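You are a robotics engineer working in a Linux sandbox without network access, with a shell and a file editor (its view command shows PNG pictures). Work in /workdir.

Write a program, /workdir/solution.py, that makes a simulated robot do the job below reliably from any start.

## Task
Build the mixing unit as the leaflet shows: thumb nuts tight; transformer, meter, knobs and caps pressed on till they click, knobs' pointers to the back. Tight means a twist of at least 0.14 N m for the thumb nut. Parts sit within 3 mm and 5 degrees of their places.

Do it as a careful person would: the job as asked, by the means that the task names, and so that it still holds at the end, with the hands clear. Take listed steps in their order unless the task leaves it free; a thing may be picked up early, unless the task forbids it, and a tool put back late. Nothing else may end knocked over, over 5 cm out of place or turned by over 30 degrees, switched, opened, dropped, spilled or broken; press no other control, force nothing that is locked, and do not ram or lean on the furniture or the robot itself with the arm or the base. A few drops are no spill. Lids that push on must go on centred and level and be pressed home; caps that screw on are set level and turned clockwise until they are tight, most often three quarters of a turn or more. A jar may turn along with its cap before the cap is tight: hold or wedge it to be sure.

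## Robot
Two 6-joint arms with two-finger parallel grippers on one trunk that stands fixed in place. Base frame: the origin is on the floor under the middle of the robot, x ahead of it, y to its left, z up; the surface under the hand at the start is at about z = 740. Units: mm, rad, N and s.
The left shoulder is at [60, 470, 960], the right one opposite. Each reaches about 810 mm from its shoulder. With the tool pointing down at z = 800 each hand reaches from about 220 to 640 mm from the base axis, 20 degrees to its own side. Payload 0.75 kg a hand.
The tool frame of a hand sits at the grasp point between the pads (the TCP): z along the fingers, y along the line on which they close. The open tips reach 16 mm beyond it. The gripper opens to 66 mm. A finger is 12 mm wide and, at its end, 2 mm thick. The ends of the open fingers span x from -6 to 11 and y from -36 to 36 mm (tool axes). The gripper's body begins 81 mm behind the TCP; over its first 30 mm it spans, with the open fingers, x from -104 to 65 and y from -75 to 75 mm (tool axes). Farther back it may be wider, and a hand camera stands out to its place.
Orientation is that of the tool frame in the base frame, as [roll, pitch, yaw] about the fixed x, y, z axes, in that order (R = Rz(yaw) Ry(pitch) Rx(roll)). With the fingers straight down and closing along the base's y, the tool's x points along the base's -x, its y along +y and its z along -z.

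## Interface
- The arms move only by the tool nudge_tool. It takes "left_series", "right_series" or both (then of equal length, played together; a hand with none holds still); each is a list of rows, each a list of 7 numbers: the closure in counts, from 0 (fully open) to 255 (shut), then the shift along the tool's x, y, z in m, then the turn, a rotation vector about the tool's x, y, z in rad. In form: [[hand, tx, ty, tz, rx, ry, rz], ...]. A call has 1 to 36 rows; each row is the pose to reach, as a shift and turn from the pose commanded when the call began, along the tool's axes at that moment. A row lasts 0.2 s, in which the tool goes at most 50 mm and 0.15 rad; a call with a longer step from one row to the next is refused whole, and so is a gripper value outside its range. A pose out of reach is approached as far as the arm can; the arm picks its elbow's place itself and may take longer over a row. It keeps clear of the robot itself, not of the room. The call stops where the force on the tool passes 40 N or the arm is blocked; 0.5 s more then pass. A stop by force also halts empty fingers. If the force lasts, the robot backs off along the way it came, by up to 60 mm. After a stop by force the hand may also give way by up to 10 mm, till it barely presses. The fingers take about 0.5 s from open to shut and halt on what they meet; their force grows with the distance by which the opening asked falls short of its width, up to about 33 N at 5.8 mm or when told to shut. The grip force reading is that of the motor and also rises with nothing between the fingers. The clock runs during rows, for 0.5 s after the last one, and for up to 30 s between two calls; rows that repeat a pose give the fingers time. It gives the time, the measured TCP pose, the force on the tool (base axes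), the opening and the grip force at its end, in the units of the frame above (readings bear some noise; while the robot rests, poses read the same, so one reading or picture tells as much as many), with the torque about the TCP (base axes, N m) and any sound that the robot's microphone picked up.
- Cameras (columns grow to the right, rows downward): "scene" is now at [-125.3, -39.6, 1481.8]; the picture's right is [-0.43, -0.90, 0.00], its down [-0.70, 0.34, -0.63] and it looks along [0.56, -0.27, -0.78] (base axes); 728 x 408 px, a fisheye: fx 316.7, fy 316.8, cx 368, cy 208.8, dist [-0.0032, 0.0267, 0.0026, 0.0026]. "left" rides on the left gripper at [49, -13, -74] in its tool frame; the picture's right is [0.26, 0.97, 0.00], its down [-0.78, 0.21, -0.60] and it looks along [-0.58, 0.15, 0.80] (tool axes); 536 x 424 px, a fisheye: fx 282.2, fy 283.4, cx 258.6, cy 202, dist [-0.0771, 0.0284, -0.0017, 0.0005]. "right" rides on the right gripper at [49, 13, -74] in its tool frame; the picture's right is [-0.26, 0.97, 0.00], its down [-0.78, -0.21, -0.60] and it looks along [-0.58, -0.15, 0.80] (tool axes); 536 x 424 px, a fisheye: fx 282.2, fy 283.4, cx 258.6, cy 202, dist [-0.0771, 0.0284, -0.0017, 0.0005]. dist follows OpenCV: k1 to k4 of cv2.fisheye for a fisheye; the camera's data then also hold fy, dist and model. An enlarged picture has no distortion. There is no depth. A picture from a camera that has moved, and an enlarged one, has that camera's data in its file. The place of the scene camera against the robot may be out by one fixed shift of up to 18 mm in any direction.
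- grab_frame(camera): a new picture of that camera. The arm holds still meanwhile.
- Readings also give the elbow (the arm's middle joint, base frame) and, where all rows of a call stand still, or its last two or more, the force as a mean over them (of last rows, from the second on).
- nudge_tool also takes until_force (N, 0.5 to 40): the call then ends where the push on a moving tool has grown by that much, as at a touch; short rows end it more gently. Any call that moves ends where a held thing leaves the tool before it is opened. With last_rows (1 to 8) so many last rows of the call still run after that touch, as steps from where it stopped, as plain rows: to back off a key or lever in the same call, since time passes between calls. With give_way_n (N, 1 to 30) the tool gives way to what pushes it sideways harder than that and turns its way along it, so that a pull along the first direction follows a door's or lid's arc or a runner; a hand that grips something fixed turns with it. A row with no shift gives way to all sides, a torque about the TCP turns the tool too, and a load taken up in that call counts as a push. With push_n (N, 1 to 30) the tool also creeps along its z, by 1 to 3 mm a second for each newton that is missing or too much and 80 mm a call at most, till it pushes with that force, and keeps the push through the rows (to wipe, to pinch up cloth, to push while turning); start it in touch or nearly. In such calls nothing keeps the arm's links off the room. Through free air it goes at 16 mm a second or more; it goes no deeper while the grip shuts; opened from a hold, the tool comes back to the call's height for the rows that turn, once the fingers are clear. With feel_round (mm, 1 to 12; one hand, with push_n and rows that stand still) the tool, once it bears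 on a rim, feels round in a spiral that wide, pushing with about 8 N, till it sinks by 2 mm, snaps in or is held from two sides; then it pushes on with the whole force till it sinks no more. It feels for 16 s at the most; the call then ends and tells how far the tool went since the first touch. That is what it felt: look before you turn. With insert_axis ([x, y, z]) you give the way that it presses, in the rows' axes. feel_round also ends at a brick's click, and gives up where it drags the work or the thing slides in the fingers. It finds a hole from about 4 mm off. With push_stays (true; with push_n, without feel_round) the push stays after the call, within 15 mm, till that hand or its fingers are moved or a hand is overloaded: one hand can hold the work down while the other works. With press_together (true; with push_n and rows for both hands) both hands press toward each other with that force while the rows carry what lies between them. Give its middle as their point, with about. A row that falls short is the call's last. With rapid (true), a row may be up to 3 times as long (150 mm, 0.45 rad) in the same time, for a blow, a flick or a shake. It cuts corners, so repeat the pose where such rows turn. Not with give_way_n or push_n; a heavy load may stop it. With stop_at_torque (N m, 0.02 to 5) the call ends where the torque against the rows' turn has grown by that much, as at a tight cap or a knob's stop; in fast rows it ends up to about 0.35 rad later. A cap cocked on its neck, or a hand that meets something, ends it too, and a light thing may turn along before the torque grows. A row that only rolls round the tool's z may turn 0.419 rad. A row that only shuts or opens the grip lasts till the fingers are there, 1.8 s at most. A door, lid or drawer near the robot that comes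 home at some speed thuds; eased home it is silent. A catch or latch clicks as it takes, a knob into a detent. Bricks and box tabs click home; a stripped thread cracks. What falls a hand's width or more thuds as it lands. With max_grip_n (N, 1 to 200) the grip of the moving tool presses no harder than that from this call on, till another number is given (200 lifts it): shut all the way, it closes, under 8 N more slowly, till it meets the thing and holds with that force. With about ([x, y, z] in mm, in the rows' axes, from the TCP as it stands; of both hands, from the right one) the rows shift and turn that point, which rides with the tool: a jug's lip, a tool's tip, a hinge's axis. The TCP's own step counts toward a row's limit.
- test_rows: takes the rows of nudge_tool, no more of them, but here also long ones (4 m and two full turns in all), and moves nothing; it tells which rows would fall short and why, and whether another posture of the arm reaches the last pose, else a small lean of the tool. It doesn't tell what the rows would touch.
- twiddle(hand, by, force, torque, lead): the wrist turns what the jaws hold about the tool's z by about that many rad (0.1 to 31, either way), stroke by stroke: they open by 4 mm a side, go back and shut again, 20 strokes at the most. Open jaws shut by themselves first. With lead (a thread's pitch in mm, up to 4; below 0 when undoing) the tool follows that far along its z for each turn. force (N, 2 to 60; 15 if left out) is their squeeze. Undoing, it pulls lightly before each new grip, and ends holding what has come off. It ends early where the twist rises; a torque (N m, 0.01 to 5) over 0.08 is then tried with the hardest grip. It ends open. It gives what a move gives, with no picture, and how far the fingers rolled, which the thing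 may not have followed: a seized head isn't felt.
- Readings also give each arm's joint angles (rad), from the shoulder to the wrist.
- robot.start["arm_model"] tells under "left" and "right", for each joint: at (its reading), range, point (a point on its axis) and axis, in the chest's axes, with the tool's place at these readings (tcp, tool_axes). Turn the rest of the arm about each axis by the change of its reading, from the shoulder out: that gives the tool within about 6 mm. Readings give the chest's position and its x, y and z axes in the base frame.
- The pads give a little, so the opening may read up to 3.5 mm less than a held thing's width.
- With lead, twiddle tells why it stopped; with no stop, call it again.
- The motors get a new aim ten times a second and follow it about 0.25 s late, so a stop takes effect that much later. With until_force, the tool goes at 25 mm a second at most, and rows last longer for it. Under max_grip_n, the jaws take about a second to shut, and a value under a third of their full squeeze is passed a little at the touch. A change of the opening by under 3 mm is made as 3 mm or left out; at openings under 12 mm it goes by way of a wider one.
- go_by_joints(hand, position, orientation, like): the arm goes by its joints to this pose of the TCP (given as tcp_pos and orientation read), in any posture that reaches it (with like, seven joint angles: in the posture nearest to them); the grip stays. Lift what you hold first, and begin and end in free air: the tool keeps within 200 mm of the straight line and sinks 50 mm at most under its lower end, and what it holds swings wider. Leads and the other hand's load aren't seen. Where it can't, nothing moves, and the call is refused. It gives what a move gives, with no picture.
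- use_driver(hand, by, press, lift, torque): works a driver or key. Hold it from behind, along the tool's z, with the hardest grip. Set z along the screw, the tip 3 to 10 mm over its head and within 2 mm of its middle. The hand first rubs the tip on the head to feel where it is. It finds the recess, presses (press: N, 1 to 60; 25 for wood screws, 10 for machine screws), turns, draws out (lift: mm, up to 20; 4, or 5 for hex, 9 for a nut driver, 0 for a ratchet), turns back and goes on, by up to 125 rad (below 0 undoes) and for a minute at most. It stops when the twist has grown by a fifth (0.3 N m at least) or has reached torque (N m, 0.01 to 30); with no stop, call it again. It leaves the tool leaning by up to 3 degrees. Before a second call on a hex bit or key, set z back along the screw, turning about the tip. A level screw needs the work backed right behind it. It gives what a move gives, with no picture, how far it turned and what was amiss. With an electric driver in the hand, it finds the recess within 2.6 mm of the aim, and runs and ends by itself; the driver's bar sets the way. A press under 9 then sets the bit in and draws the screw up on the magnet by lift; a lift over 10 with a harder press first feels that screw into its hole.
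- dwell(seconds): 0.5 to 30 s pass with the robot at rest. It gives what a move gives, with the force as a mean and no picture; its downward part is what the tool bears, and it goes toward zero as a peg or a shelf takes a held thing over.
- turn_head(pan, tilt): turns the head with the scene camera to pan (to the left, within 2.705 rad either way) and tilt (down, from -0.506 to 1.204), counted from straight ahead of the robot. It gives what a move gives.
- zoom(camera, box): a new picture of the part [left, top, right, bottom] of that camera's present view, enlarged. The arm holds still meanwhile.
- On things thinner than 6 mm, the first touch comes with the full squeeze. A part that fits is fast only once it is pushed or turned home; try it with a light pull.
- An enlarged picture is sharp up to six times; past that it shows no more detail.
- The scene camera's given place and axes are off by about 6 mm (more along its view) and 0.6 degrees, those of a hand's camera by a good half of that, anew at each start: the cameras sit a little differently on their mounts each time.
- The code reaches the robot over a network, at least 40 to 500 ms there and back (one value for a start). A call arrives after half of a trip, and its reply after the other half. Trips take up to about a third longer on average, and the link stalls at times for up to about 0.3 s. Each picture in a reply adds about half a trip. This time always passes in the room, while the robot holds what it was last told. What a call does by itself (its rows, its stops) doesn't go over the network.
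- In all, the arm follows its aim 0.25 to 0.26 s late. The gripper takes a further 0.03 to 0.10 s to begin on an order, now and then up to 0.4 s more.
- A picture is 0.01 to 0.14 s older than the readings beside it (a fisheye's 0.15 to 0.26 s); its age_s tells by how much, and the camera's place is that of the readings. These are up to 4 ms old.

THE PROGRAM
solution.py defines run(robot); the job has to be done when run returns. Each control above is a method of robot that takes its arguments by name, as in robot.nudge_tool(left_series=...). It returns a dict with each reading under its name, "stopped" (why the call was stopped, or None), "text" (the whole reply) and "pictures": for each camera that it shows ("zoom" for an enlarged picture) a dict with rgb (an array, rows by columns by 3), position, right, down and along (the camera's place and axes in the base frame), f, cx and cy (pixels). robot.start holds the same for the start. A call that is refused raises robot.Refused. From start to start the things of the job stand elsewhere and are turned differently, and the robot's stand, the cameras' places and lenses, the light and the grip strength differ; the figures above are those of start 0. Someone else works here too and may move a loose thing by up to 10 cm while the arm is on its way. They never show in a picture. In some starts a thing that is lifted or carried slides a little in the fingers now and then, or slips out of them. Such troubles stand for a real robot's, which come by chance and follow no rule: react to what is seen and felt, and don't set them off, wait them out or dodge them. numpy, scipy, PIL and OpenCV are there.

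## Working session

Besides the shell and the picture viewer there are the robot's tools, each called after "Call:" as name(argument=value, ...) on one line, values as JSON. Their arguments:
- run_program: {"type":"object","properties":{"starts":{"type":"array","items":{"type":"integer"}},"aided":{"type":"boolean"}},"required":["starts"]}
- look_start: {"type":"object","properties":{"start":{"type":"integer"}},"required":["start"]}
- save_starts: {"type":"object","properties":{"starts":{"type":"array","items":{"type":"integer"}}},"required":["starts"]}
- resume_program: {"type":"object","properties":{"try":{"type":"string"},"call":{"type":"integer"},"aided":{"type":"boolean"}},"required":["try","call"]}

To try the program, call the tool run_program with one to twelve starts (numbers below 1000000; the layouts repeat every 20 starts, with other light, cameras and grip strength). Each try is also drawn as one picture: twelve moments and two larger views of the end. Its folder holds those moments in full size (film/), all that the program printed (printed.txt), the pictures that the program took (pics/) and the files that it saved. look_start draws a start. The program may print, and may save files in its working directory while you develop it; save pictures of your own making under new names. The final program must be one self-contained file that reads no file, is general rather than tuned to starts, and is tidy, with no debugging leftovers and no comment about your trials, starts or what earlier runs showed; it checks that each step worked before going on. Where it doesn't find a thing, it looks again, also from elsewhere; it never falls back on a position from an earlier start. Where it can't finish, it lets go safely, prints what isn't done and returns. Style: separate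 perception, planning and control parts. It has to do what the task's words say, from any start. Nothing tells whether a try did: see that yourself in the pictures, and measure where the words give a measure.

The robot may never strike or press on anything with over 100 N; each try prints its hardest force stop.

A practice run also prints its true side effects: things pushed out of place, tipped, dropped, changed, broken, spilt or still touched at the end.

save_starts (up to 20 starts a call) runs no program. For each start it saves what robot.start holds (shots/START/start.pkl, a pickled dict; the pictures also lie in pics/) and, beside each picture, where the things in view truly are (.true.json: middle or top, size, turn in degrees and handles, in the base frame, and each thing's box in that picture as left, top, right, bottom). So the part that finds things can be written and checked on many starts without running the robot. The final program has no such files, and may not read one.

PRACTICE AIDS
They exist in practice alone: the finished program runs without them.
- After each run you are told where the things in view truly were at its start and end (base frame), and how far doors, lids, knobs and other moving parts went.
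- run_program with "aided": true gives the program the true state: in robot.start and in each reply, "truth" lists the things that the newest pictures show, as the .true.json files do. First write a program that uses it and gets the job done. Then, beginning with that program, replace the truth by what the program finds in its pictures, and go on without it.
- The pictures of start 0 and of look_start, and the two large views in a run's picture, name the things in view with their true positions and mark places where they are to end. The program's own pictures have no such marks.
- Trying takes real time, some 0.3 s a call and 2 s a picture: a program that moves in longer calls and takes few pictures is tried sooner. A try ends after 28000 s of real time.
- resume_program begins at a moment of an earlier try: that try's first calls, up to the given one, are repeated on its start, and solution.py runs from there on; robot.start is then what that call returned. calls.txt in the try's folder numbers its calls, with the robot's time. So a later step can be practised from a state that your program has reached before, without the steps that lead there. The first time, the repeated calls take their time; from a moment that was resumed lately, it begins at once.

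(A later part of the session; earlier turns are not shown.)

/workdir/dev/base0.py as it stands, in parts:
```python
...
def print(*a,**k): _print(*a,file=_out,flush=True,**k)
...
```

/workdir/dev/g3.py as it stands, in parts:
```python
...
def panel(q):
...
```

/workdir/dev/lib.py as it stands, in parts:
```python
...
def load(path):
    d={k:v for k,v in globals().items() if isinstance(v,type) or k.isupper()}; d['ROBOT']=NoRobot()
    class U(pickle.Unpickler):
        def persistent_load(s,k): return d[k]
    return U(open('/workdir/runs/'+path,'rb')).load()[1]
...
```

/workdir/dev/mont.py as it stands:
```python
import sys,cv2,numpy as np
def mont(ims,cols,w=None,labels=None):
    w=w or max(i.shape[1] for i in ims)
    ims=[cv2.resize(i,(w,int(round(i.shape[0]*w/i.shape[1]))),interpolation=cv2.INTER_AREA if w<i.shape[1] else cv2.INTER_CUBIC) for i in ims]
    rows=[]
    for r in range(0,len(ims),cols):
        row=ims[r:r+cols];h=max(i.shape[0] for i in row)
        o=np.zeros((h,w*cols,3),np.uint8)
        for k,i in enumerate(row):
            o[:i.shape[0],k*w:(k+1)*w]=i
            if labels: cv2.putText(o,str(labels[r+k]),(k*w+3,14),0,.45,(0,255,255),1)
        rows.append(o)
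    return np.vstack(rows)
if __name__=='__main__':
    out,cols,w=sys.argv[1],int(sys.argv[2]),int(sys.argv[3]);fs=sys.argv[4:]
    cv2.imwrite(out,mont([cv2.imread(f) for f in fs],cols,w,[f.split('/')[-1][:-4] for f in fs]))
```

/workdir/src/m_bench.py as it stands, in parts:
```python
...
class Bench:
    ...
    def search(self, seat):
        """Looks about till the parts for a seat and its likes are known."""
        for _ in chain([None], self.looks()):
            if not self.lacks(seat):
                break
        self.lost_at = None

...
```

```bash
cd /workdir; cat src/i_survey.py; sed -n 1,400p src/c_things.py | grep -n "panel_shape" ; ls runs/051_start274/ov | head -50
```

```text
# =====================================================================================
# Perception: the survey of the table from the head
# =====================================================================================

FLAT = [5, 5, 0.05, 1e-4, 1e-4, 0.03]
NEARLY_FLAT = [5, 5, 2, 0.005, 0.005, 0.03]
LOOSE = [8, 8, 10, 0.01, 0.01, 0.03]
ASKEW = [10, 10, 10, 0.08, 0.08, 0.08]


class Fixture:
    """The case, the board or the panel.

    Its outline is a rectangle of this size at the height of its rim. A fit of it with the sure score needs no second look.
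    Its home is where it last lay on the mat; if it slips from the hand, it may come to lie askew on other things.
    """

    def __init__(self, name, shape, size, rim, weight, sure):
        self.name, self.shape, self.size, self.rim, self.weight, self.sure = name, shape, size, rim, weight, sure
        self.corners = grid([-size[0] / 2, size[0] / 2], [-size[1] / 2, size[1] / 2], [0])
        self.T = self.home = None
        self.askew = False


def nearest_first(pictures, point):
    """The pictures that show a point, the one with it nearest to its middle first."""
    return sorted((p for p in pictures if p.inside(p.project(point), -80)),
                  key=lambda p: norm(p.project(point) - p.size / 2))


def green_step(picture, T):
    """How much greener the picture is just inside the two ends of the mat at a pose than just outside them."""
    ends = grid(np.linspace(-160, 160, 33), [-MAT_SIZE[1] / 2, MAT_SIZE[1] / 2], [0])
    inner, outer = (apply(T, ends + side * np.sign(ends) * EY) for side in (-7, 7))
    colours = picture.sample(picture.project(np.array([inner, outer])))
    green = (colours[..., 1] - colours[..., 0]) / (colours[..., 1] + colours[..., 0] + 10)
    return (green[0] - green[1]) @ (picture.sees(inner) & picture.sees(outer) & (green[1] < 0))


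def find_mat(wide):
    """The fit of the mat. An arm may hide an end of it, so it is also slid along to where the green ends."""
    T = max((fit_edges(MAT, locate(MAT, T, [wide], LOOSE, 4).T, [wide], LOOSE, (12, 8, 5, 3))
             for T in rectangles_in(wide, pose(p=(450, -250, MAT_TOP)), MAT_SIZE, 750, keep=6, cell=5.0)),
            key=lambda fit: fit.score).T
    T = max((T @ pose(p=EY * y) for y in np.arange(-200, 201, 3)), key=lambda T: green_step(wide, T))
    return fit_edges(MAT, T, [wide], LOOSE, (4, 3))


def find_fixture(fixture, wide, tiles, mat, sigma):
    """The best fit of the case, the board or the panel that lies anywhere on the mat, where rectangles show or elsewhere.

    From afar the case looks much the same half turned, so in doubt its front is the side that faces the robot.
    """
    def starts():
        plane = pose(p=mat[:3, 3] + EZ * fixture.rim)
        for keep, apart in ((3, 15), (12, 70)):
            for T in rectangles_in(wide, plane, fixture.size, 560, keep, 4.0, apart):
                yield shifted(T, -fixture.rim * EZ), 12
        for place in grid([-80, -27, 27, 80], np.arange(-318, 320, 53), [0]):
            yield mat @ pose(p=place), 50

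    def merit(fit):
        return fit.score + 0.04 * fit.T[0, 0]

    best = None
    for T, reach in starts():
        views = nearest_first(tiles, T[:3, 3])
        fits = [locate(fixture.shape, T @ pose(rz(half_turn)), views, sigma, reach) for half_turn in (0, np.pi) if views]
        best = max((fit for fit in (best, *fits) if fit and fit.count > 150), key=merit, default=None)
        if best and merit(best) > 0.79:
            break
    return best


def refind_fixture(fixture, wide, tiles, mat):
    """The fit of the case, the board or the panel where it was, or else wherever it is now."""
    def fit_at(T):
        return locate(fixture.shape, laid_flat(T), nearest_first(tiles, T[:3, 3]) or [wide], FLAT, 16)

    fits = [fit_at(fixture.T)]
    if fits[0].score < 0.75:
        fits += [fit_at(shifted(fixture.T, d)) for d in grid(*[np.arange(-100, 101, 20)] * 2, [0]) if norm(d) < 115]
        fits += filter(None, [find_fixture(fixture, wide, tiles, mat, FLAT)])
    return max(fits, key=lambda fit: fit.score)


def askew_planes(case, place):
    """Planes in which a plate may lie: in the case, on it, leaning on its rim, or on small parts at another place."""
    for point in (apply(case.T, EZ * 60), apply(case.T, EZ * 28), place * (1, 1, 0) + EZ * (MAT_TOP + 12)):
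        yield pose(case.T[:3, :3], point)
        for tilt, towards in grid([8 * DEG, 16 * DEG], np.arange(8) * np.pi / 4):
            yield pose(case.T[:3, :3] @ rot(rz(towards) @ EY * tilt), point)
    for tilt, towards in grid(np.array([12, 19, 26, 33]) * DEG, np.arange(16) * np.pi / 8):
        outward = rz(towards) @ EX
        yield case.T @ pose(rot(rz(towards) @ EY * tilt), outward * (np.abs(outward[:2]) @ case.size / 2) + EZ * 50)


def find_askew(fixture, wide, tiles, case, flat):
    """The best fit of the board or the panel that has slipped from the hand, given the best pose for it flat on the mat.

    Its channels are alike, so the better fits are also tried one channel further to each side.
    """
    def fit_at(T, *search):
        return locate(fixture.shape, T, nearest_first(tiles, T[:3, 3]) or [wide], ASKEW, *search)

    def merit(fit):
        return fit.score * min(fit.count / 300, 1)

    fits = [fit_at(flat, 6)]
    for plane in askew_planes(case, fixture.T[:3, 3]):
        fits += [fit_at(T, 12) for T in rectangles_in(wide, plane, fixture.size, 300, keep=3, cell=4.0)] + [fit_at(plane, 50)]
    for _ in range(2):
        best = distinct([fit.T for fit in sorted(fits, key=merit, reverse=True)], 8, 6, 0.05)
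        fits += [fit_at(T @ pose(p=EY * CHANNEL_PITCH * side), 12, (0, 0.04, -0.04)) for T in best for side in (-1, 0, 1)]
    return max(fits, key=merit)


def fit_held(fixture, hold, picture):
    """The fit of the board or the panel in the tool's frame, where it may have swung between the fingers."""
    shape = fixture.shape
    fits = [locate(shape, hold, [picture], [3, 1, 3, 0.05, 0.05, 0.05], 16, pivot=PAD)]
    if fits[0].score < fixture.sure:
        fits += [fit_edges(shape, turned(hold, rot(swing), PAD), [picture], [3, 1, 3, 0.1, 0.2, 0.1], pivot=PAD, most=250)
                 for swing in grid(np.linspace(-0.2, 0.2, 5), np.linspace(-0.4, 0.4, 9), [-0.1, 0, 0.1])]
    return max(fits, key=lambda fit: fit.score - 0.2 * gap(fit.T, hold)[1])


def levelling(resting, eye):
    """The change of the world that puts these sizes and poses level on top of the mat."""
    points = np.vstack([apply(T, [(i * size[0] / 2, j * size[1] / 2, 0) for i in (1, -1) for j in (1, -1)])
                        for size, T in resting])
    middle = points.mean(0)
    normal = np.linalg.svd(points - middle)[2][2]
    change = turned(np.eye(4), turn_onto(normal * np.sign(normal[2]), EZ), eye)
    return shifted(change, EZ * (MAT_TOP - apply(change, middle)[2]))


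def laid_flat(T, level=MAT_TOP):
    return flat_pose(T[0, 3], T[1, 3], level, heading(T[:, 0]))


91:def panel_shape():
125:MAT, CASE, BOARD, PANEL = mat_shape(), case_shape(), board_shape(), panel_shape()
0316_sight.jpg
0322_in.jpg
0325_hold.jpg
0327_hold.jpg
0341_sight.jpg
0346_in.jpg
0349_hold.jpg
0351_hold.jpg
0365_sight.jpg
0370_in.jpg
0373_hold.jpg
0375_hold.jpg
0377_hold.jpg
0379_hold.jpg
0381_hold.jpg
0384_hold.jpg
0393_sight.jpg
0397_in.jpg
0400_hold.jpg
0402_hold.jpg
0416_sight.jpg
0420_in.jpg
0423_hold.jpg
0425_hold.jpg
0439_sight.jpg
0445_in.jpg
0448_hold.jpg
0450_hold.jpg
0452_hold.jpg
0454_hold.jpg
0456_hold.jpg
0459_hold.jpg
```

```bash
cd /workdir; sed -n 1,150p src/c_things.py; python3 dev/mont.py /tmp/r86.png 3 520 runs/051_start274/ov/{0365_sight,0370_in,0373_hold,0375_hold,0384_hold,0327_hold}.jpg
```

```text
# =====================================================================================
# The kit, the hand and the workplace. In a thing's own frame x points to the back,
# y to the left and z up, from the middle of its underside.
# =====================================================================================

TABLE_TOP = 740.0
MAT_TOP = 748.0
MAT_SIZE, MAT_LABEL = (339.0, 878.5), (-161.4, 398.0, 12.8, 69.5)
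TABLE_AREA = ((-215.0, -482.0), (160.0, 512.0))
CHANNELS, CHANNEL_PITCH = {"red": 80.0, "yellow": 44.0, "green": 8.0, "blue": -28.0}, 36.0
GAIN_X = 22.0
MASTER_AT = (-40.0, -74.0)
METER_AT = (28.0, -74.0)
TRANSFORMER_AT = (58.0, 26.0)
FADER_X = -38.0
TANG_X = dict(zip(CHANNELS, (-46.1, -30.1, -52.1, -36.1)))
STUDS = [(77.0, 117.0), (-77.0, -117.0), (77.0, -117.0), (-77.0, 117.0)]
PEGS = [(66.0, 97.0), (66.0, -97.0), (-66.0, 97.0)]
POTS = [(GAIN_X, y) for y in CHANNELS.values()] + [MASTER_AT]
PANEL_PATCHES = [(*METER_AT, 26.5, 34.5)] + [patch for y in CHANNELS.values() for patch in (
    (-40, y, 51.8, 4.6), (50.4, y - 0.27, 14, 28), (-75.75, y - 0.27, 8.3, 28))]
BOARD_LEVEL, PEG_TOP, PANEL_LEVEL, STUD_TOP = 11.3, 17.0, 43.0, 55.0
CASE_RIM, BOARD_THICKNESS, PANEL_THICKNESS = 42.3, 1.6, 2.5
SHAFT_TOP, TANG_TOP = 46.5, 47.5
NUT_LEAD, NUT_FREE_RUN = 0.8 / (2 * np.pi), 31.0


def mat_shape():
    s = Shape(8.0)
    s.box(0, 0, TABLE_TOP - MAT_TOP, 0, *MAT_SIZE, edges="tb")
    return s


def case_shape(step=2.5):
    s = Shape(step)
    a, b, wall, top, floor = 89.7, 129.6, 2.3, CASE_RIM, 5.6
    s.box(0, 0, 0, floor, 2 * a, 2 * b, edges="")
    for j in (1, -1):
        s.box(0, j * (b - wall / 2), 0, top, 2 * a, wall, edges="")
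        s.box(j * (a - wall / 2), 0, 0, top, wall, 2 * b, edges="")
        for i in (1, -1):
            s.line((i * a, j * b, 3), (i * a, j * b, top))
            s.cylinder(i * 66, j * 97, floor, BOARD_LEVEL, 11.7, edges="tb")
    for x, y in STUDS:
        s.cylinder(x, y, floor, PANEL_LEVEL, 10.3, edges="ts")
        s.cylinder(x, y, PANEL_LEVEL, STUD_TOP - 1, 4.9, edges="ts")
        s.circle(x, y, STUD_TOP, 3.0)
    for x, y in PEGS:
        s.cylinder(x, y, BOARD_LEVEL, PEG_TOP - 1, 5.9, edges="s")
        s.circle(x, y, PEG_TOP, 5.0)
    s.rectangle(0, 0, top, 2 * a, 2 * b)
    s.rectangle(0, 0, top, 2 * (a - wall), 2 * (b - wall))
    s.rectangle(0, 0, floor, 2 * (a - wall), 2 * (b - wall), weight=0.3)
    s.rectangle(0, 0, 3.3, 2 * a, 2 * b, weight=0.3)
    s.loop([(-a - 0.3, y, z) for y, z in ((60, 16.1), (-60, 16.1), (-60, 31), (60, 31))], facing=-EX)
    return s


def board_shape(step=2.5):
    s = Shape(step)
    z = BOARD_THICKNESS
    s.box(0, 0, 0, z, 150, 210, edges="t")
    for x, y in PEGS:
        s.circle(x, y, z, 7.2, facing=EZ)
    for x, y in POTS:
        s.box(x, y, z, 16.6, 15.7, 15.7)
        s.cylinder(x, y, 16.6, 34.9, 8.1)
        s.cylinder(x, y, 34.9, SHAFT_TOP - 1, 5.7)
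        s.circle(x, y, SHAFT_TOP, 3.7)
    for colour, y in CHANNELS.items():
        s.box(FADER_X, y, z, 18.6, 59.7, 11.7)
        s.box(TANG_X[colour], y, 18.6, 38.7, 11.9, 2.1, edges="ts")
        s.box(TANG_X[colour], y, 38.7, TANG_TOP - 1.5, 5.7, 2.1, edges="sb")
        s.rectangle(TANG_X[colour], y, TANG_TOP, 4.0, 2.0)
        s.cylinder(4, y - 12, z, 11, 5.5)
    s.cylinder(*TRANSFORMER_AT, z, 8.4, 28.8, edges="tb")
    s.circle(*TRANSFORMER_AT, 8.4, 22.6)
    x, y = METER_AT
    a, b, wall, slit = 15.3, 19.3, 2.8, 5.1
    for j in (1, -1):
        s.box(x, y + j * (b - wall / 2), z, 9.1, 2 * a, wall, edges="")
        for i in (1, -1):
            s.box(x + i * (a - wall / 2), y + j * (b + slit) / 2, z, 9.1, wall, b - slit, edges="")
        for level in (z, 9.1):
            s.loop([(x + u, y + j * v, level) for u, v in (
                (a, slit), (a, b), (-a, b), (-a, slit), (wall - a, slit), (wall - a, b - wall),
                (a - wall, b - wall), (a - wall, slit))])
    return s


def panel_shape():
    s = Shape(2.5)
    z = PANEL_THICKNESS
    s.box(0, 0, 0, z, 180, 260, edges="t")
    for x, y in STUDS:
        s.circle(x, y, z, 5.9, facing=EZ)
    for x, y in POTS:
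        s.circle(x, y, z, 10.2, facing=EZ)
    for x, y, length, width in PANEL_PATCHES:
        s.rectangle(x, y, z, length, width, facing=EZ)
    for y in (117, -117):
        s.box(0, y, 28.5, 36.5, 72, 8, edges="")
        for x in (32, -32):
            s.cylinder(x, y, z, 28.5, 8, edges="s")
    return s


def room_shape():
    """The table, the door jamb on its left and the leaning leaflet, in the frame of the mat."""
    s = Shape(1.0)
    s.box(0, 0, -500, TABLE_TOP - MAT_TOP, 2000, 2000, edges="")
    s.box(0, 0, -500, 0, *MAT_SIZE, edges="")
    s.box(462, 618, -500, 1500, 1000, 160, edges="")
    for low in range(0, 280, 40):
        s.box(284 + 0.4 * low, 0, low, low + 40, 200, 440, edges="")
    return s


def stand_shape():
    s = Shape(1.0)
    s.box(-200, 0, 0, 835, 790, 1400, edges="")
    return s


MAT, CASE, BOARD, PANEL = mat_shape(), case_shape(), board_shape(), panel_shape()
ROOM, STAND = room_shape(), stand_shape()


class Kind:
    """A kind of small part.

    Its plain body, a box or a cylinder from the height low to the top, is what a search looks for. The whole
    shape then tells which way round the part is; a turn by period about its axis leaves it as it was.
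    """

    def __init__(self, name, size, colours, period, add_details, is_round=True, low=0.0):
        self.name, self.colours, self.period, self.is_round, self.low = name, colours, period, is_round, low
        self.size = np.array(size, float)
        self.height = size[2]
        self.middle = np.array([0, 0, (low + self.height) / 2])
        self.plain, self.shape = Shape(1.5), Shape(0.8)
        if not period:
            add_details(self.plain, size[0], self.height)
        elif is_round:
            self.plain.cylinder(0, 0, 0, self.height, size[0])
        else:
            self.plain.box(0, 0, 0, self.height, *size[:2])
        add_details(self.shape, size[0], self.height)
        spins = np.arange(0, period, 5 * DEG if is_round else np.pi) if period else [0]
        flips = np.arange(0, 360, 180 if is_round else 90) * DEG
```

View /tmp/r86.png

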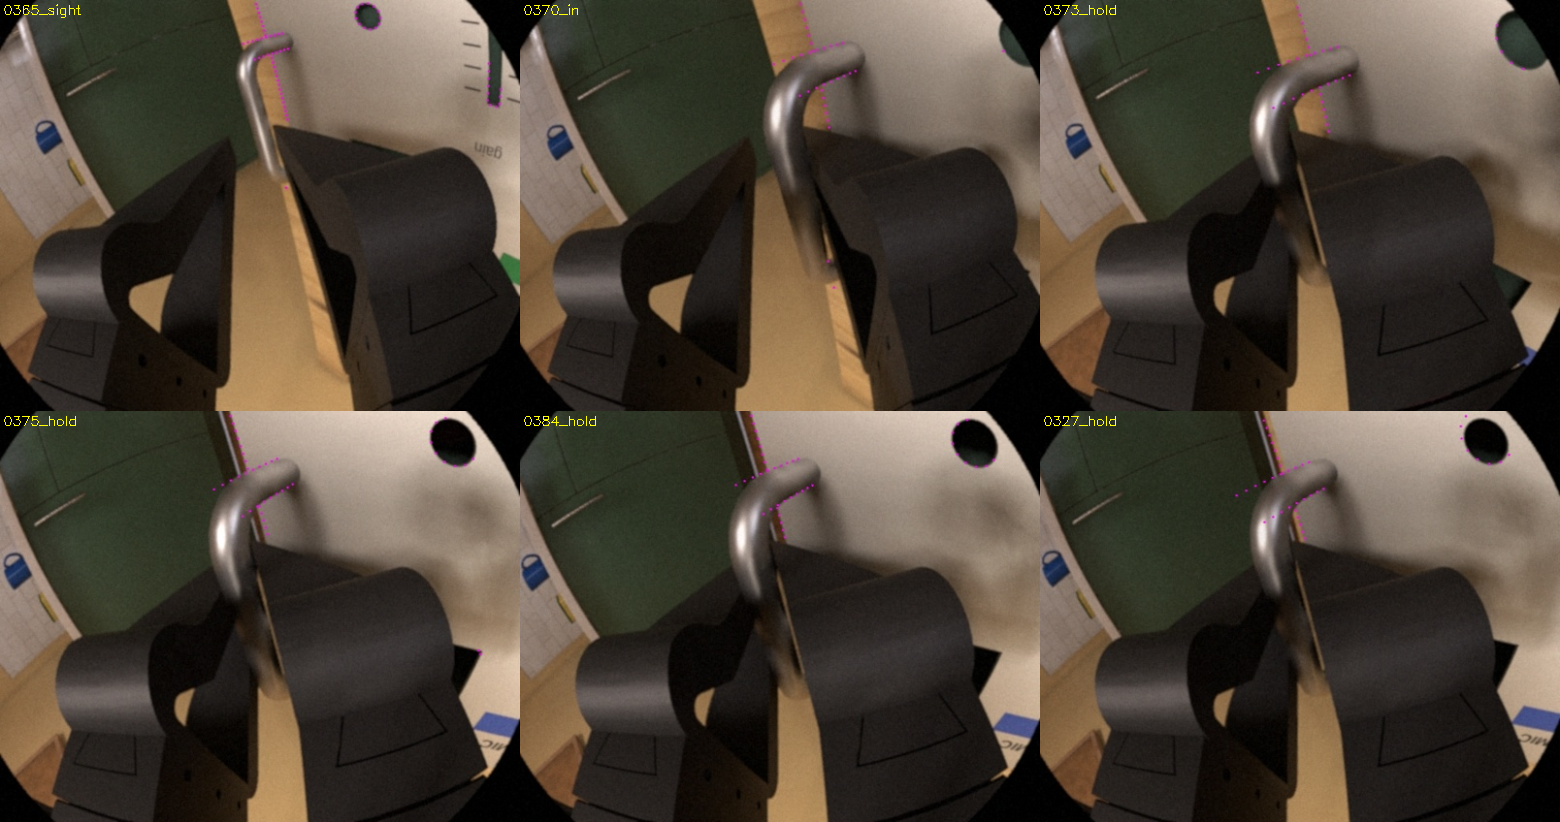

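```bash
cd /workdir; ls runs | tail -75 | tr '\n' ' '; echo; head -c 1500 runs/048_start274/calls.txt; echo; ls runs/048_start274; cat dev/tail.py
```

```text
034_start142 034_start143 034_start145 034_start151 035_start162 035_start165 035_start166 035_start171 036_start162 036_start165 036_start166 036_start171 037_start162 037_start165 037_start166 037_start172 037_start175 037_start180 037_start2001 037_start2004 037_start3007 037_start3009 038_start165 039_start162 040_start165 041_start165 042_start201 042_start203 042_start204 042_start206 042_start207 042_start208 042_start209 042_start210 042_start213 042_start214 043_start220 043_start222 043_start225 043_start226 043_start231 043_start232 043_start235 043_start236 043_start237 043_start238 043_start239 044_start222 045_start222 045_start225 045_start231 045_start239 045_start242 045_start245 045_start246 045_start251 045_start255 045_start256 045_start259 046_start222 047_start222 048_start262 048_start263 048_start264 048_start265 048_start267 048_start268 048_start269 048_start271 048_start274 048_start275 048_start291 049_start274 050_start274 051_start274 
1 1.2 s nudge_tool
2 2.1 s go_by_joints
3 7.3 s nudge_tool
4 8.6 s nudge_tool
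5 9.5 s go_by_joints
6 12.2 s nudge_tool
7 12.4 s grab_frame
8 13.6 s zoom
9 13.9 s zoom
10 14.2 s zoom
11 14.5 s zoom
12 45.5 s go_by_joints
13 49.3 s nudge_tool
14 50.8 s nudge_tool
15 51.0 s grab_frame
16 51.2 s zoom
17 52.8 s nudge_tool
18 53.1 s grab_frame
19 53.3 s zoom
20 54.9 s nudge_tool
21 55.1 s grab_frame
22 55.4 s zoom
23 57.3 s nudge_tool
24 58.2 s go_by_joints
25 59.9 s nudge_tool
26 60.1 s grab_frame
27 61.1 s go_by_joints
28 64.2 s nudge_tool
29 64.4 s grab_frame
30 65.5 s go_by_joints
31 69.2 s nudge_tool
32 69.4 s grab_frame
33 69.7 s grab_frame
34 70.8 s go_by_joints
35 77.1 s nudge_tool
36 77.3 s grab_frame
37 77.6 s grab_frame
38 78.7 s go_by_joints
39 81.2 s nudge_tool
40 81.3 s grab_frame
41 81.6 s grab_frame
42 82.7 s go_by_joints
43 88.0 s nudge_tool
44 88.3 s grab_frame
45 88.5 s grab_frame
46 89.7 s go_by_joints
47 95.8 s nudge_tool
48 95.9 s grab_frame
49 96.2 s grab_frame
50 97.3 s go_by_joints
51 102.2 s nudge_tool
52 102.4 s grab_frame
53 103.5 s go_by_joints
54 106.0 s nudge_tool
55 106.2 s grab_frame
56 107.2 s go_by_joints
57 110.1 s nudge_tool
58 110.3 s grab_frame
59 111.4 s go_by_joints
60 114.9 s nudge_tool
61 115.1 s grab_frame
62 115.3 s zoom
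63 115.6 s zoom
64 115.9 s zoom
65 116.2 s zoom
66 138.1 s go_by_joints
67 143.0 s nudge_tool
68 144.5 s nudge_tool
69 144.7 s grab_frame
70 145.0 s grab_frame
71 145.3 s zoom
72 146.9 s nudge_tool
73 147.1 s grab_frame

calls.txt
film
film.png
out.txt
ov
pics
printed.txt
s0.ck
s1.ck
s2.ck
s3.ck
s4.ck
solution.py
# ---- dev harness ----
import pickle, time, sys, os, io, traceback
np.set_printoptions(precision=2, suppress=True, linewidth=170)
_out = open('out.txt', 'w')
T0 = time.time()
def log(*a):
    import builtins
    builtins.print(f'[{RB.n if RB else 0} {time.time()-T0:.0f}s]', *a, file=_out, flush=True)
RB = None
class Rob:
    def __init__(s, r):
        s.r = r; s.start = r.start; s.Refused = r.Refused; s.n = 0; s.truth = {}; s.note(r.start); s.shots = []
    def note(s, reply):
        s.lasttruth = reply.get('truth') or getattr(s, 'lasttruth', [])
    def __getattr__(s, k):
        f = getattr(s.r, k)
        def call(**kw):
            r = f(**kw); s.n += 1; s.note(r)
            ex = [l for l in r['text'].split('\n') if not l.startswith(('left', 'right', 'chest', 'head', 't:', 'stops so', 'every row'))]
            if ex and k not in ('grab_frame', 'zoom'): log('   >>', k, ' | '.join(ex)[:400])
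            return r
        return call
def wrapped(robot):
    global RB
    RB = Rob(robot); return RB
def truth(name): return [t for t in RB.lasttruth if t['name'] == name]
def dump(name, obj): pickle.dump(obj, open(name, 'wb'))
def plain(p): return dict(rgb=p.rgb, f=p.f[0], fy=p.f[1], cx=p.centre[0], cy=p.centre[1], dist=p.dist, model='fisheye' if p.dist is not None else None, camera=p.camera.copy())
def overlay(p, items, name):
    im = np.ascontiguousarray(p.rgb[..., ::-1]).copy()
    for k, (shape, T) in enumerate(items):
        for u in Outline(shape, T, p, 3000).pixels: cv2.circle(im, (int(u[0]*16), int(u[1]*16)), 9, [(255,0,255),(0,255,255),(255,255,0)][k%3], -1, cv2.LINE_AA, 4)
    cv2.imwrite(name, im)
def _known():
    g = globals(); d = {k: v for k, v in g.items() if isinstance(v, type) and v.__module__ == Shape.__module__ or (k.isupper() and type(v).__name__ in ('Shape', 'Kind'))}
    d['ROBOT'] = RB; return d
def checkpoint(name, obj):
    ids = {id(v): k for k, v in _known().items()}
    class P(pickle.Pickler):
        def persistent_id(s, o): return ids.get(id(o))
    with open(name + '.ck', 'wb') as f: P(f).dump((RB.n, obj))
    log('CHECKPOINT', name, 'call', RB.n)
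def restore(path):
    d = _known()
    class U(pickle.Unpickler):
        def persistent_load(s, k): return d[k]
    RB.n, obj = U(open(path, 'rb')).load(); return obj
SC = np.array([1, 1, 1, 1e3, 1e3, 1e3])
def snap(p, items, tag):
    os.makedirs('ov', exist_ok=True); overlay(p, items, f'ov/{RB.n:04d}_{tag}.jpg')
def resumed(robot, name):
    import glob
    return restore(sorted(glob.glob(f'/workdir/runs/*_start{os.getcwd().split("start")[-1]}/{name}.ck'))[-1])
_restore = restore
def restore(path):
    job = _restore(path)
    seats = BOARD_SEATS + NUT_SEATS + KNOB_SEATS + CAP_SEATS
    same = lambda s: next(o for o in seats if o.name == s.name and np.allclose(o.place, s.place))
    job.bench.open_seats = [same(s) for s in job.bench.open_seats]
    job.mounted = {same(s): p for s, p in job.mounted.items()}
    job.clicked = {same(s) for s in job.clicked}
    return job
def run(robot):
    robot = wrapped(robot)
    bench = Bench(robot)
    try:
        bench.survey()
    except Trouble as trouble:
        print(f"Nothing is done: {trouble}.")
        return
    carry_out(Job(bench), 0)
def carry_out(job, first):
    steps = job.steps()
    for k in range(first, len(steps)):
        log('STEP', k, steps[k][0])
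        if not job.attempt(steps[k][1]):
            print(f"Not done: {steps[k][0]} and the {len(steps) - k - 1} steps after it.")
            break
        checkpoint(f's{k}', job)
    job.leave()
    log('END', k)
Job.leave = lambda self: self.attempt(self.bench.clear_hands)
```

```bash
cd /workdir; cat src/h_control.py
```

```text
# =====================================================================================
# Control: moving one soft arm to true poses
# =====================================================================================

STIFFNESS = np.array([90.0, 330.0, 300.0, 25.0, 130.0, 10.0])
SCATTER = np.array([0.9, 1.5, 3.0, 1.5, 2.5, 1.7]) * 1e-3
NO_LOAD = (np.zeros(3), np.zeros(3))
ROW_SHIFT, ROW_TURN, MOST_ROWS = 48.0, 0.14, 36


class Arm:
    """One arm with its hand. Its joints stop short of their aims, so each move allows for that lag."""

    def __init__(self, robot, name):
        self.robot, self.name = robot, name
        self.linkage = Linkage(name)
        self.calibration = Calibration(self.linkage)
        self.reply = robot.start
        self.read = self.aim = self._read_pose()
        self.aim_is_known = False
        self.closure = 0
        self.trim = np.zeros((2, 6))
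        self.load = NO_LOAD
        self.clicks = 0
        self.failed_grips = []

    def reading(self, key):
        return self.reply[f"{self.name}_{key}"]

    def _read_pose(self):
        return pose(Rotation.from_euler("xyz", self.reading("orientation")).as_matrix(), self.reading("tcp_pos"))

    def _take(self, reply, aim):
        """Notes a reply; gives whether the call ran freely to its end."""
        self.reply = reply
        self.read = self._read_pose()
        self.aim = self.read if reply["stopped"] else aim
        self.aim_is_known &= not reply["stopped"]
        self.clicks += any(sound in reply["text"].lower() for sound in ("click", "snap"))
        return not reply["stopped"] and "leant on" not in reply["text"]

    @property
    def joints(self):
        return self.linkage.inverse(self.read)

    @property
    def tool(self):
        return self.calibration.true_pose(self.joints)

    @property
    def shoulder(self):
        return self.linkage.shoulder + self.calibration.errors[:3]

    @property
    def opening(self):
        return self.reading("opening")

    def jacobian(self, q, point):
        origins, axes, read = self.linkage.frames(q)
        return twists(origins, axes, apply(read, point))

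    def give(self, q, point, force):
        """How far each joint yields to a force in N on a point of the tool."""
        return force @ self.jacobian(q, point)[:3] / 1000 / STIFFNESS

    def lag(self, q, way):
        """Where each joint comes to rest against its aim when it moves this way (1, -1, or 0 for not at all)."""
        reach = norm(self.linkage.wrist_offset(self.linkage.forward(q))[:2])
        sag = np.array([0, 4.5 + 0.0335 * reach, 5, 0, 1, 0]) * 1e-3 + self.give(q, *self.load)
        friction = np.array([2.3, 4.5 + 0.018 * reach, 6, 2.8, 4, 2.5]) * 1e-3
        return sag - way * friction + ((1 + way) * self.trim[0] + (1 - way) * self.trim[1]) / 2

    def send(self, aims, **options):
        """Runs rows to these commanded poses, with more rows where a step is too long."""
        path = [self.aim]
        for T in aims:
            shift, turn = gap(T, path[-1])
            n = int(max(shift / ROW_SHIFT, turn / ROW_TURN) / (3 if options.get("rapid") else 1)) + 1
            path += [blend(path[-1], T, k / n) for k in range(1, n + 1)]
        for first in range(1, len(path), MOST_ROWS):
            chunk = path[first:first + MOST_ROWS]
            rows = [[int(self.closure), *(D[:3, 3] / 1000).tolist(), *rotvec(D).tolist()]
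                    for D in inv(self.aim) @ np.array(chunk)]
            if not self._take(self.robot.nudge_tool(**{f"{self.name}_series": rows}, **options), chunk[-1]):
                return False
        return True

    def set_aim_anew(self):
        """Rows count from the aim, which drifts, and is unknown after a stop. A move by the joints to where they are sets it."""
        q = self.joints
        aim = self.linkage.forward(q - self.lag(q, 0))
        with suppress(self.robot.Refused):
            reply = self.robot.go_by_joints(hand=self.name, position=aim[:3, 3].tolist(), like=np.insert(q, 2, 0).tolist(),
                                            orientation=Rotation.from_matrix(aim[:3, :3]).as_euler("xyz").tolist())
            self.aim_is_known = True
            self._take(reply, aim)

    def swing(self, stops):
        """Goes through free air, by the joints' straight way from one stop to the next; gives whether it got there."""
        path, self.aim_is_known = [self.joints], False
        for q in stops:
            poses = [self.linkage.forward(between) for between in np.linspace(path[-1], q, 9)]
            shift, turn = np.sum([gap(a, b) for a, b in zip(poses, poses[1:])], 0)
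            rows = max(shift / 55, turn / 0.22) + min(max(shift / 10, turn / 0.05), 3)
            path += list(path[-1] + np.outer(1 - np.cos(np.linspace(0, np.pi, int(rows) + 2)[1:]), q - path[-1]) / 2)
        return self.follow(path[1:], free=False, rapid=True) and gap(self.read, poses[-1])[0] < 20

    def follow(self, path, free=True, **options):
        """Leads the joints along a path. At its end the aims go to the middle of the friction, where nothing creeps."""
        if not self.aim_is_known:
            self.set_aim_anew()
        stops = np.array([self.joints, *path])
        ways = np.sign(np.diff(stops, axis=0)) * (np.ptp(stops, axis=0) > 3e-4)
        aims = [q - self.lag(q, way) for q, way in zip([*stops, stops[-1]], [ways[0], *ways, 0])]
        done = self.send([self.linkage.forward(q) for q in aims], **options)
        if done and free and self.aim_is_known:
            miss = np.clip(self.joints - stops[-1], -0.01, 0.01)
            self.trim += 0.3 * miss * np.array([ways[-1] >= 0, ways[-1] <= 0])
        return done

    def glide(self, T, stride=12.0, **how):
        """Goes straight to a true pose, and slows down towards it."""
        start = self.tool
        shift, turn = gap(T, start)
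        shares = 1 - np.linspace(1, 0, int(max(shift, 200 * turn) / stride) + 3)[1:] ** 2
        return self.follow([self.calibration.joints_for(blend(start, T, share)) for share in shares], **how)

    def settle(self, T, point=PAD, lever=25.0, within=0.35, tries=16, for_dip=False):
        """Sets a point of the tool right, or right for a dip, with the few joints that do it best.

        A turn counts as much as it moves something lever mm from the point. Each try comes out a little by chance.
        """
        for tried in range(tries):
            q = self.joints
            J = self.jacobian(q, point)
            weights = np.diag([1, 1, 0.35 if for_dip else 0.6, lever / 2, lever / 2, lever])
            weights[:2, 2] = -J[:2, 1] / J[2, 1] * for_dip
            wanted = weights @ difference(T @ pose(p=point), self.tool @ pose(p=point))
            choices = []
            for used in grid(*[(0, 1)] * 6):
                A = weights @ J * used
                step = np.linalg.solve(A.T @ A + 100 * np.eye(6), A.T @ wanted)
                choices.append((norm(A @ step - wanted) ** 2 + norm(A * SCATTER) ** 2 + 100 * step @ step, step))
            step = min(choices, key=lambda choice: choice[0])[1]
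            log('      settle', wanted, step * 1e3)
            if norm(wanted) < within * (1 + tried / 8) or not step.any():
                break
            self.follow([q + 0.7 * step, q + step])

    def dipped(self, q, depth):
        """The joints after the shoulder alone has lowered the tool; no other move is as true to its line."""
        return q - np.eye(6)[1] * depth / self.jacobian(q, PAD)[2, 1]

    def before_dip(self, T, depth):
        return self.calibration.true_pose(self.dipped(self.calibration.joints_for(T), -depth))

    def dip(self, depth):
        q = self.joints
        return self.follow([self.dipped(q, d) for d in np.linspace(0, depth, int(abs(depth) / 2.5) + 2)[1:]], free=False)

    def sink(self, depth):
        """Goes straight down from where it is, as far as it can."""
        return self.glide(shifted(self.tool, -depth * EZ), 4.0, free=False)

    def work_down(self, shift, radii):
        """Makes a shift with a small circling, which frees what catches on an edge."""
        T, shares = self.tool, np.linspace(0, 1, 22)[1:]
        circling = [rz(4 * np.pi * s) @ EX * (*radii, 0) * min(1, 5 * (1 - s)) for s in shares]
        path = [shifted(T, round_about + shift * min(1, 1.5 * s)) for s, round_about in zip(shares, circling)]
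        return self.follow([self.calibration.joints_for(P) for P in path], free=False)

    def press(self, T, force):
        """Goes down to a true pose just below, bears on with about so many N, and eases off."""
        q = self.calibration.joints_for(T)
        give = self.give(q, PAD, -force * EZ)
        way = np.tanh((q - self.calibration.joints_for(shifted(T, EZ * 5))) / 0.002)
        aims = [q - self.lag(q, way) + share * give for share in (0, 0.25, 0.5, 0.75, 1, 1, 1, 0.5)]
        return self.send([self.linkage.forward(aim) for aim in [*aims, q - self.lag(q, 0)]])

    def spin(self, T, centre, angle, shift=np.zeros(3), pace=0.38):
        """Turns the hand from a true pose, clockwise about the upright through a point, and shifts it on the way."""
        shares = np.linspace(0, 1, int(abs(angle) / pace) + 2)[1:]
        path = [self.calibration.joints_for(shifted(turned(T, rz(-angle * s), centre), shift * s)) for s in shares]
        return self.follow(path, free=False, rapid=True)

    def twist(self, T):
        """Turns the hand on to a true pose; gives the torque against that in N m."""
        self.follow([self.calibration.joints_for(T)] * 2, free=False)
        return self.reading("torque")[2]

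    def open_to(self, opening):
        self.closure = int(np.clip(round(255 * (1 - opening / FULL_OPENING)), 0, 255))
        self.send([self.aim] * 3)

    def shut(self):
        self.open_to(0.0)
        return self.opening
```

```bash
cd /workdir; for d in runs/04[2358]_start*; do echo -n "$(basename $d) "; python3 - "$d" <<'EOF'
import sys,re
t=open(sys.argv[1]+'/out.txt').read()
m=re.search(r'STEP 5 panel(.*?)(STEP 6|END)',t,re.S)
if not m: print('no panel'); sys.exit()
s=m.group(1)
holds=re.findall(r'hold ([\d.]+) \[([^\]]*)\] ([\d.]+)',s)
tr=re.findall(r'TROUBLE (.*)',s)
print(m.group(2),'n',len(holds),'open',[h[2] for h in holds[:3]],'rx',[round(float(h[1].split()[3])) for h in holds[:6]],'ry',[round(float(h[1].split()[4])) for h in holds[:6]], 'rz',[round(float(h[1].split()[5])) for h in holds[:6]],[x[:28] for x in tr])
EOF
done
```

```text
042_start201 no panel
042_start203 no panel
042_start204 no panel
042_start206 no panel
042_start207 no panel
042_start208 no panel
042_start209 no panel
042_start210 no panel
042_start213 no panel
042_start214 no panel
043_start220 no panel
043_start222 no panel
043_start225 no panel
043_start226 no panel
043_start231 no panel
043_start232 no panel
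043_start235 no panel
043_start236 no panel
043_start237 no panel
043_start238 no panel
043_start239 no panel
045_start222 no panel
045_start225 no panel
045_start231 no panel
045_start239 no panel
045_start242 no panel
045_start245 no panel
045_start246 no panel
045_start251 no panel
045_start255 no panel
045_start256 no panel
045_start259 no panel
048_start262 STEP 6 n 6 open ['8.1', '8.1', '8.1'] rx [8, 1, 5, 2, 0, 0] ry [-14, -2, -4, -1, 0, -9] rz [34, 3, 11, 2, 3, 2] []
048_start263 STEP 6 n 6 open ['8.3', '8.2', '8.2'] rx [4, -1, 6, 1, 0, 7] ry [-5, 0, -7, -1, 0, -4] rz [13, 1, 15, 1, 8, 6] []
048_start264 STEP 6 n 9 open ['8.1', '8.1', '8.1'] rx [-4, 0, 5, 1, -3, 56] ry [-11, 0, -4, 0, -1, 44] rz [30, 2, 12, 1, 7, 69] []
048_start265 no panel
048_start267 STEP 6 n 6 open ['8.2', '8.2', '8.2'] rx [2, 0, 5, 1, -7, 4] ry [-9, 0, -4, -1, 13, -20] rz [29, 2, 11, 2, -4, 3] []
048_start268 STEP 6 n 6 open ['8.2', '8.2', '8.2'] rx [5, 0, 3, 3, 2, 0] ry [-3, 0, -5, -2, -1, -9] rz [16, 3, 13, 2, 5, 6] []
048_start269 STEP 6 n 6 open ['8.1', '8.1', '8.1'] rx [-3, 0, 3, 1, 2, -1] ry [-10, 0, -4, 0, -3, -4] rz [19, 4, 9, 2, 9, 1] []
048_start271 STEP 6 n 6 open ['8.2', '8.2', '8.2'] rx [-3, 0, 2, 1, 3, 2] ry [-11, 1, -2, -1, -3, -12] rz [15, 2, 6, 2, 8, 4] []
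048_start274 END n 2 open ['8.5', '8.9'] rx [50, 9] ry [-31, -3] rz [84, 16] ['the hand was stopped on its ', 'the panel is out of reach', 'the panel is out of reach', 'the panel is out of reach', 'the panel is out of reach', 'the panel is out of reach']
048_start275 STEP 6 n 6 open ['8.1', '8.1', '8.1'] rx [-7, -1, 4, 1, 0, 1] ry [-2, 0, -3, -1, 0, -10] rz [13, 2, 12, 1, 6, 4] []
048_start291 END n 4 open ['8.1', '8.1', '7.4'] rx [8, 2, 97, 0] ry [-15, -1, 194, 413] rz [22, 6, -104, -77] ['the panel is not in the hand', 'the hand was stopped on its ', 'the panel is out of reach', 'the panel is out of reach', 'the panel is out of reach', 'the panel is out of reach']
```

```bash
cd /workdir; python3 - <<'EOF'
import pickle,glob
d=pickle.load(open('shots/0/start.pkl','rb'))
print([k for k in d.keys()])
print(d['text'][:1500])
EOF
cat runs/048_start274/printed.txt | head; ls runs/048_start274/pics | head -5; cat runs/048_start274/pics/*0320*.json 2>/dev/null | head -30
```

```text
['stopped', 'text', 't', 'left_tcp_pos', 'left_orientation', 'left_contact_force', 'left_torque', 'left_opening', 'left_grasp_force', 'left_joint angles', 'left_elbow', 'right_tcp_pos', 'right_orientation', 'right_contact_force', 'right_torque', 'right_opening', 'right_grasp_force', 'right_joint angles', 'right_elbow', 'chest position', 'chest axes', 'head pan, tilt', 'pictures', 'arm_model']
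t: 0.0
left_tcp_pos: [343.8, 85.6, 995.2]
left_orientation: [3.138, -0.005, -3.142]
left_contact_force: [0.1, -0.1, 0.0]
left_torque: [0.0, 0.03, 0.02]
left_opening: 66.0
left_grasp_force: 0.1
left_joint angles: [0.934, 0.431, 0.0, 1.183, 0.002, 1.534, 0.934]
left_elbow: [166.0, 326.0, 1207.9]
right_tcp_pos: [352.2, -224.2, 1081.1]
right_orientation: [-3.131, -0.012, -3.138]
right_contact_force: [0.0, 0.9, -0.1]
right_torque: [-0.02, 0.0, -0.02]
right_opening: 66.0
right_grasp_force: 0.1
right_joint angles: [0.7, 0.091, 0.0, 1.389, 0.0, 1.677, 0.696]
right_elbow: [126.1, -413.9, 1253.2]
chest position: [-0.1, 0.1, 960.2]
chest axes: [[1.0, 0.0004, 0.0], [-0.0004, 1.0, 0.0], [0.0, 0.0, 1.0]]
head pan, tilt: [-0.45, 0.894]
Trouble: the hand was stopped on its way.
Trouble: the panel is out of reach.
Trouble: the panel is out of reach.
Trouble: the panel is out of reach.
Trouble: the panel is out of reach.
Trouble: the panel is out of reach.
Not done: panel and the 14 steps after it.
000_left.json
000_left.png
000_right.json
000_right.png
000_scene.json
```

```bash
cd /workdir; for d in runs/04[2358]_start*; do echo -n "$(basename $d) "; cat $d/printed.txt | cut -c1-60 | uniq -c | tr -s ' ' | tr '\n' ';' | cut -c1-230; echo; done; grep -n "panel" runs/045_start239/out.txt | head -5; cat dev/slips.py
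```

```text
042_start201  1 Trouble: the fingers did not close on the meter as they shou;

042_start203  1 Trouble: the meter is not where it was.;

042_start204  1 Trouble: the thumb nut is not where it was.; 1 Trouble: the thumb nut does not get tight.;

042_start206  1 Nothing is done: the mat, the case, the board or the panel i;

042_start207  1 Trouble: the fingers did not close on the thumb nut as they ;

042_start208  1 Trouble: the hand was stopped on its way.; 1 Trouble: the transformer is not in the hand as it should be.; 1 Trouble: the fingers did not close on the thumb nut as they ;

042_start209 
042_start210 
042_start213  1 Trouble: something was moved during the calibration.; 1 Trouble: the hand was stopped on its way.; 1 Trouble: the case is not where it was.;

042_start214 
043_start220 
043_start222  1 Trouble: the board is not where it was.; 1 Trouble: there is no free way for the arm.; 5 Trouble: the fingers did not close on the meter as they shou; 1 Not done: the meter at [ 28. -74.] and the 16 steps after it;

043_start225  1 Trouble: the board is not where it was.; 5 Trouble: the board is out of reach.; 1 Not done: the board and the 17 steps after it.;

043_start226  1 Trouble: the hand was stopped on its way.;

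043_start231 
043_start232 
043_start235  1 Trouble: the thumb nut is not where it was.;

043_start236  1 Trouble: something was moved during the calibration.;

043_start237  1 Trouble: something was moved during the calibration.; 1 Trouble: the panel has turned in the fingers.;

043_start238 
043_start239 
045_start222  2 Trouble: the hand was stopped on its way.; 1 Trouble: the panel has turned in the fingers.; 1 Trouble: the hand was stopped on its way.; 1 Trouble: the case is not where it was.; 1 Trouble: the hand was stopped on its way.; 1 N

045_start225  1 Trouble: the hand was stopped on its way.;

045_start231  1 Trouble: the panel is not in the hand as it should be.; 1 Trouble: the hand was stopped on its way.; 6 Trouble: there is no free way for the arm.; 1 Not done: the thumb nut at [ 77. -117.] and the 11 steps af;

045_start239  1 Trouble: something was moved during the calibration.; 1 Trouble: the fingers did not close on the green gain knob as; 1 Trouble: the arm was stopped on its way.;

045_start242 
045_start245  1 Trouble: the hand was stopped on its way.; 6 Trouble: no yellow gain knob is to be seen.; 1 Not done: the yellow gain knob at [22. 44.] and the 7 steps ;

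045_start246  1 Trouble: the panel has turned in the fingers.;

045_start251  1 Trouble: the arm was stopped on its way.; 6 Trouble: there is no free way for the arm.; 1 Not done: the thumb nut at [ 77. -117.] and the 11 steps af;

045_start255  1 Trouble: the arm was stopped on its way.; 2 Trouble: the hand was stopped on its way.; 5 Trouble: the thumb nut is out of reach.; 1 Not done: the thumb nut at [ 77. -117.] and the 11 steps af;

045_start256  1 Trouble: the board is not where it was.;

045_start259  1 Trouble: the board has slipped out of the fingers.;

048_start262 
048_start263 
048_start264 
048_start265  1 Trouble: the hand was stopped on its way.; 1 Trouble: the board has slipped out of the fingers.; 1 Trouble: the board is not where it was.; 3 Trouble: the board is out of reach.; 1 Not done: board and the 17 steps after it.;

048_start267 
048_start268 
048_start269  1 Trouble: the arm was stopped on its way.;

048_start271  1 Trouble: the board has slipped out of the fingers.; 1 Trouble: the board is not where it was.; 1 Trouble: the transformer is not where it was.;

048_start274  1 Trouble: the hand was stopped on its way.; 5 Trouble: the panel is out of reach.; 1 Not done: panel and the 14 steps after it.;

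048_start275 
048_start291  1 Trouble: the panel is not in the hand as it should be.; 1 Trouble: the hand was stopped on its way.; 4 Trouble: the panel is out of reach.; 1 Not done: panel and the 14 steps after it.;

7:[65 263s]    refound panel 0.98 [ 0.08  0.16  0.    0.05 -0.05 -0.14]
12:[70 280s]    refound panel 0.98 [ 0.   -0.05  0.    0.05 -0.05  0.01]
17:[125 339s]    refound panel 0.98 [-0.   -0.    0.    0.05 -0.05 -0.01]
27:[181 436s]    refound panel 0.98 [ 0.    0.    0.    0.05 -0.05  0.  ]
151:[382 734s] STEP 5 the panel
import re,glob,numpy as np,sys
for f in sorted(glob.glob(f'/workdir/runs/{sys.argv[1]}_*/out.txt')):
    step=0;k=None;n=0;ev=[]
    for l in open(f):
        if 'STEP' in l: step=int(l.split()[3])
        if 'at grip' in l: k=0;n+=1
        if ' dip ' in l or ' put ' in l or 'sunk' in l or 'TROUBLE' in l: k=None
        if 'left the tool' in l and step not in (6,7,8,9): ev.append(f'{step}:OUT')
        if ' hold ' in l and k is not None:
            v=np.array(re.findall(r'\[([^\[\]]*)\]',l)[1].split(),float);k+=1
            if k>1 and (np.linalg.norm(v[:3])>0.7 or np.linalg.norm(v[3:])>45): ev.append(f'{step}:{v.round(0).tolist()}')
    print(f.split('/')[-2],n,*ev)
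```

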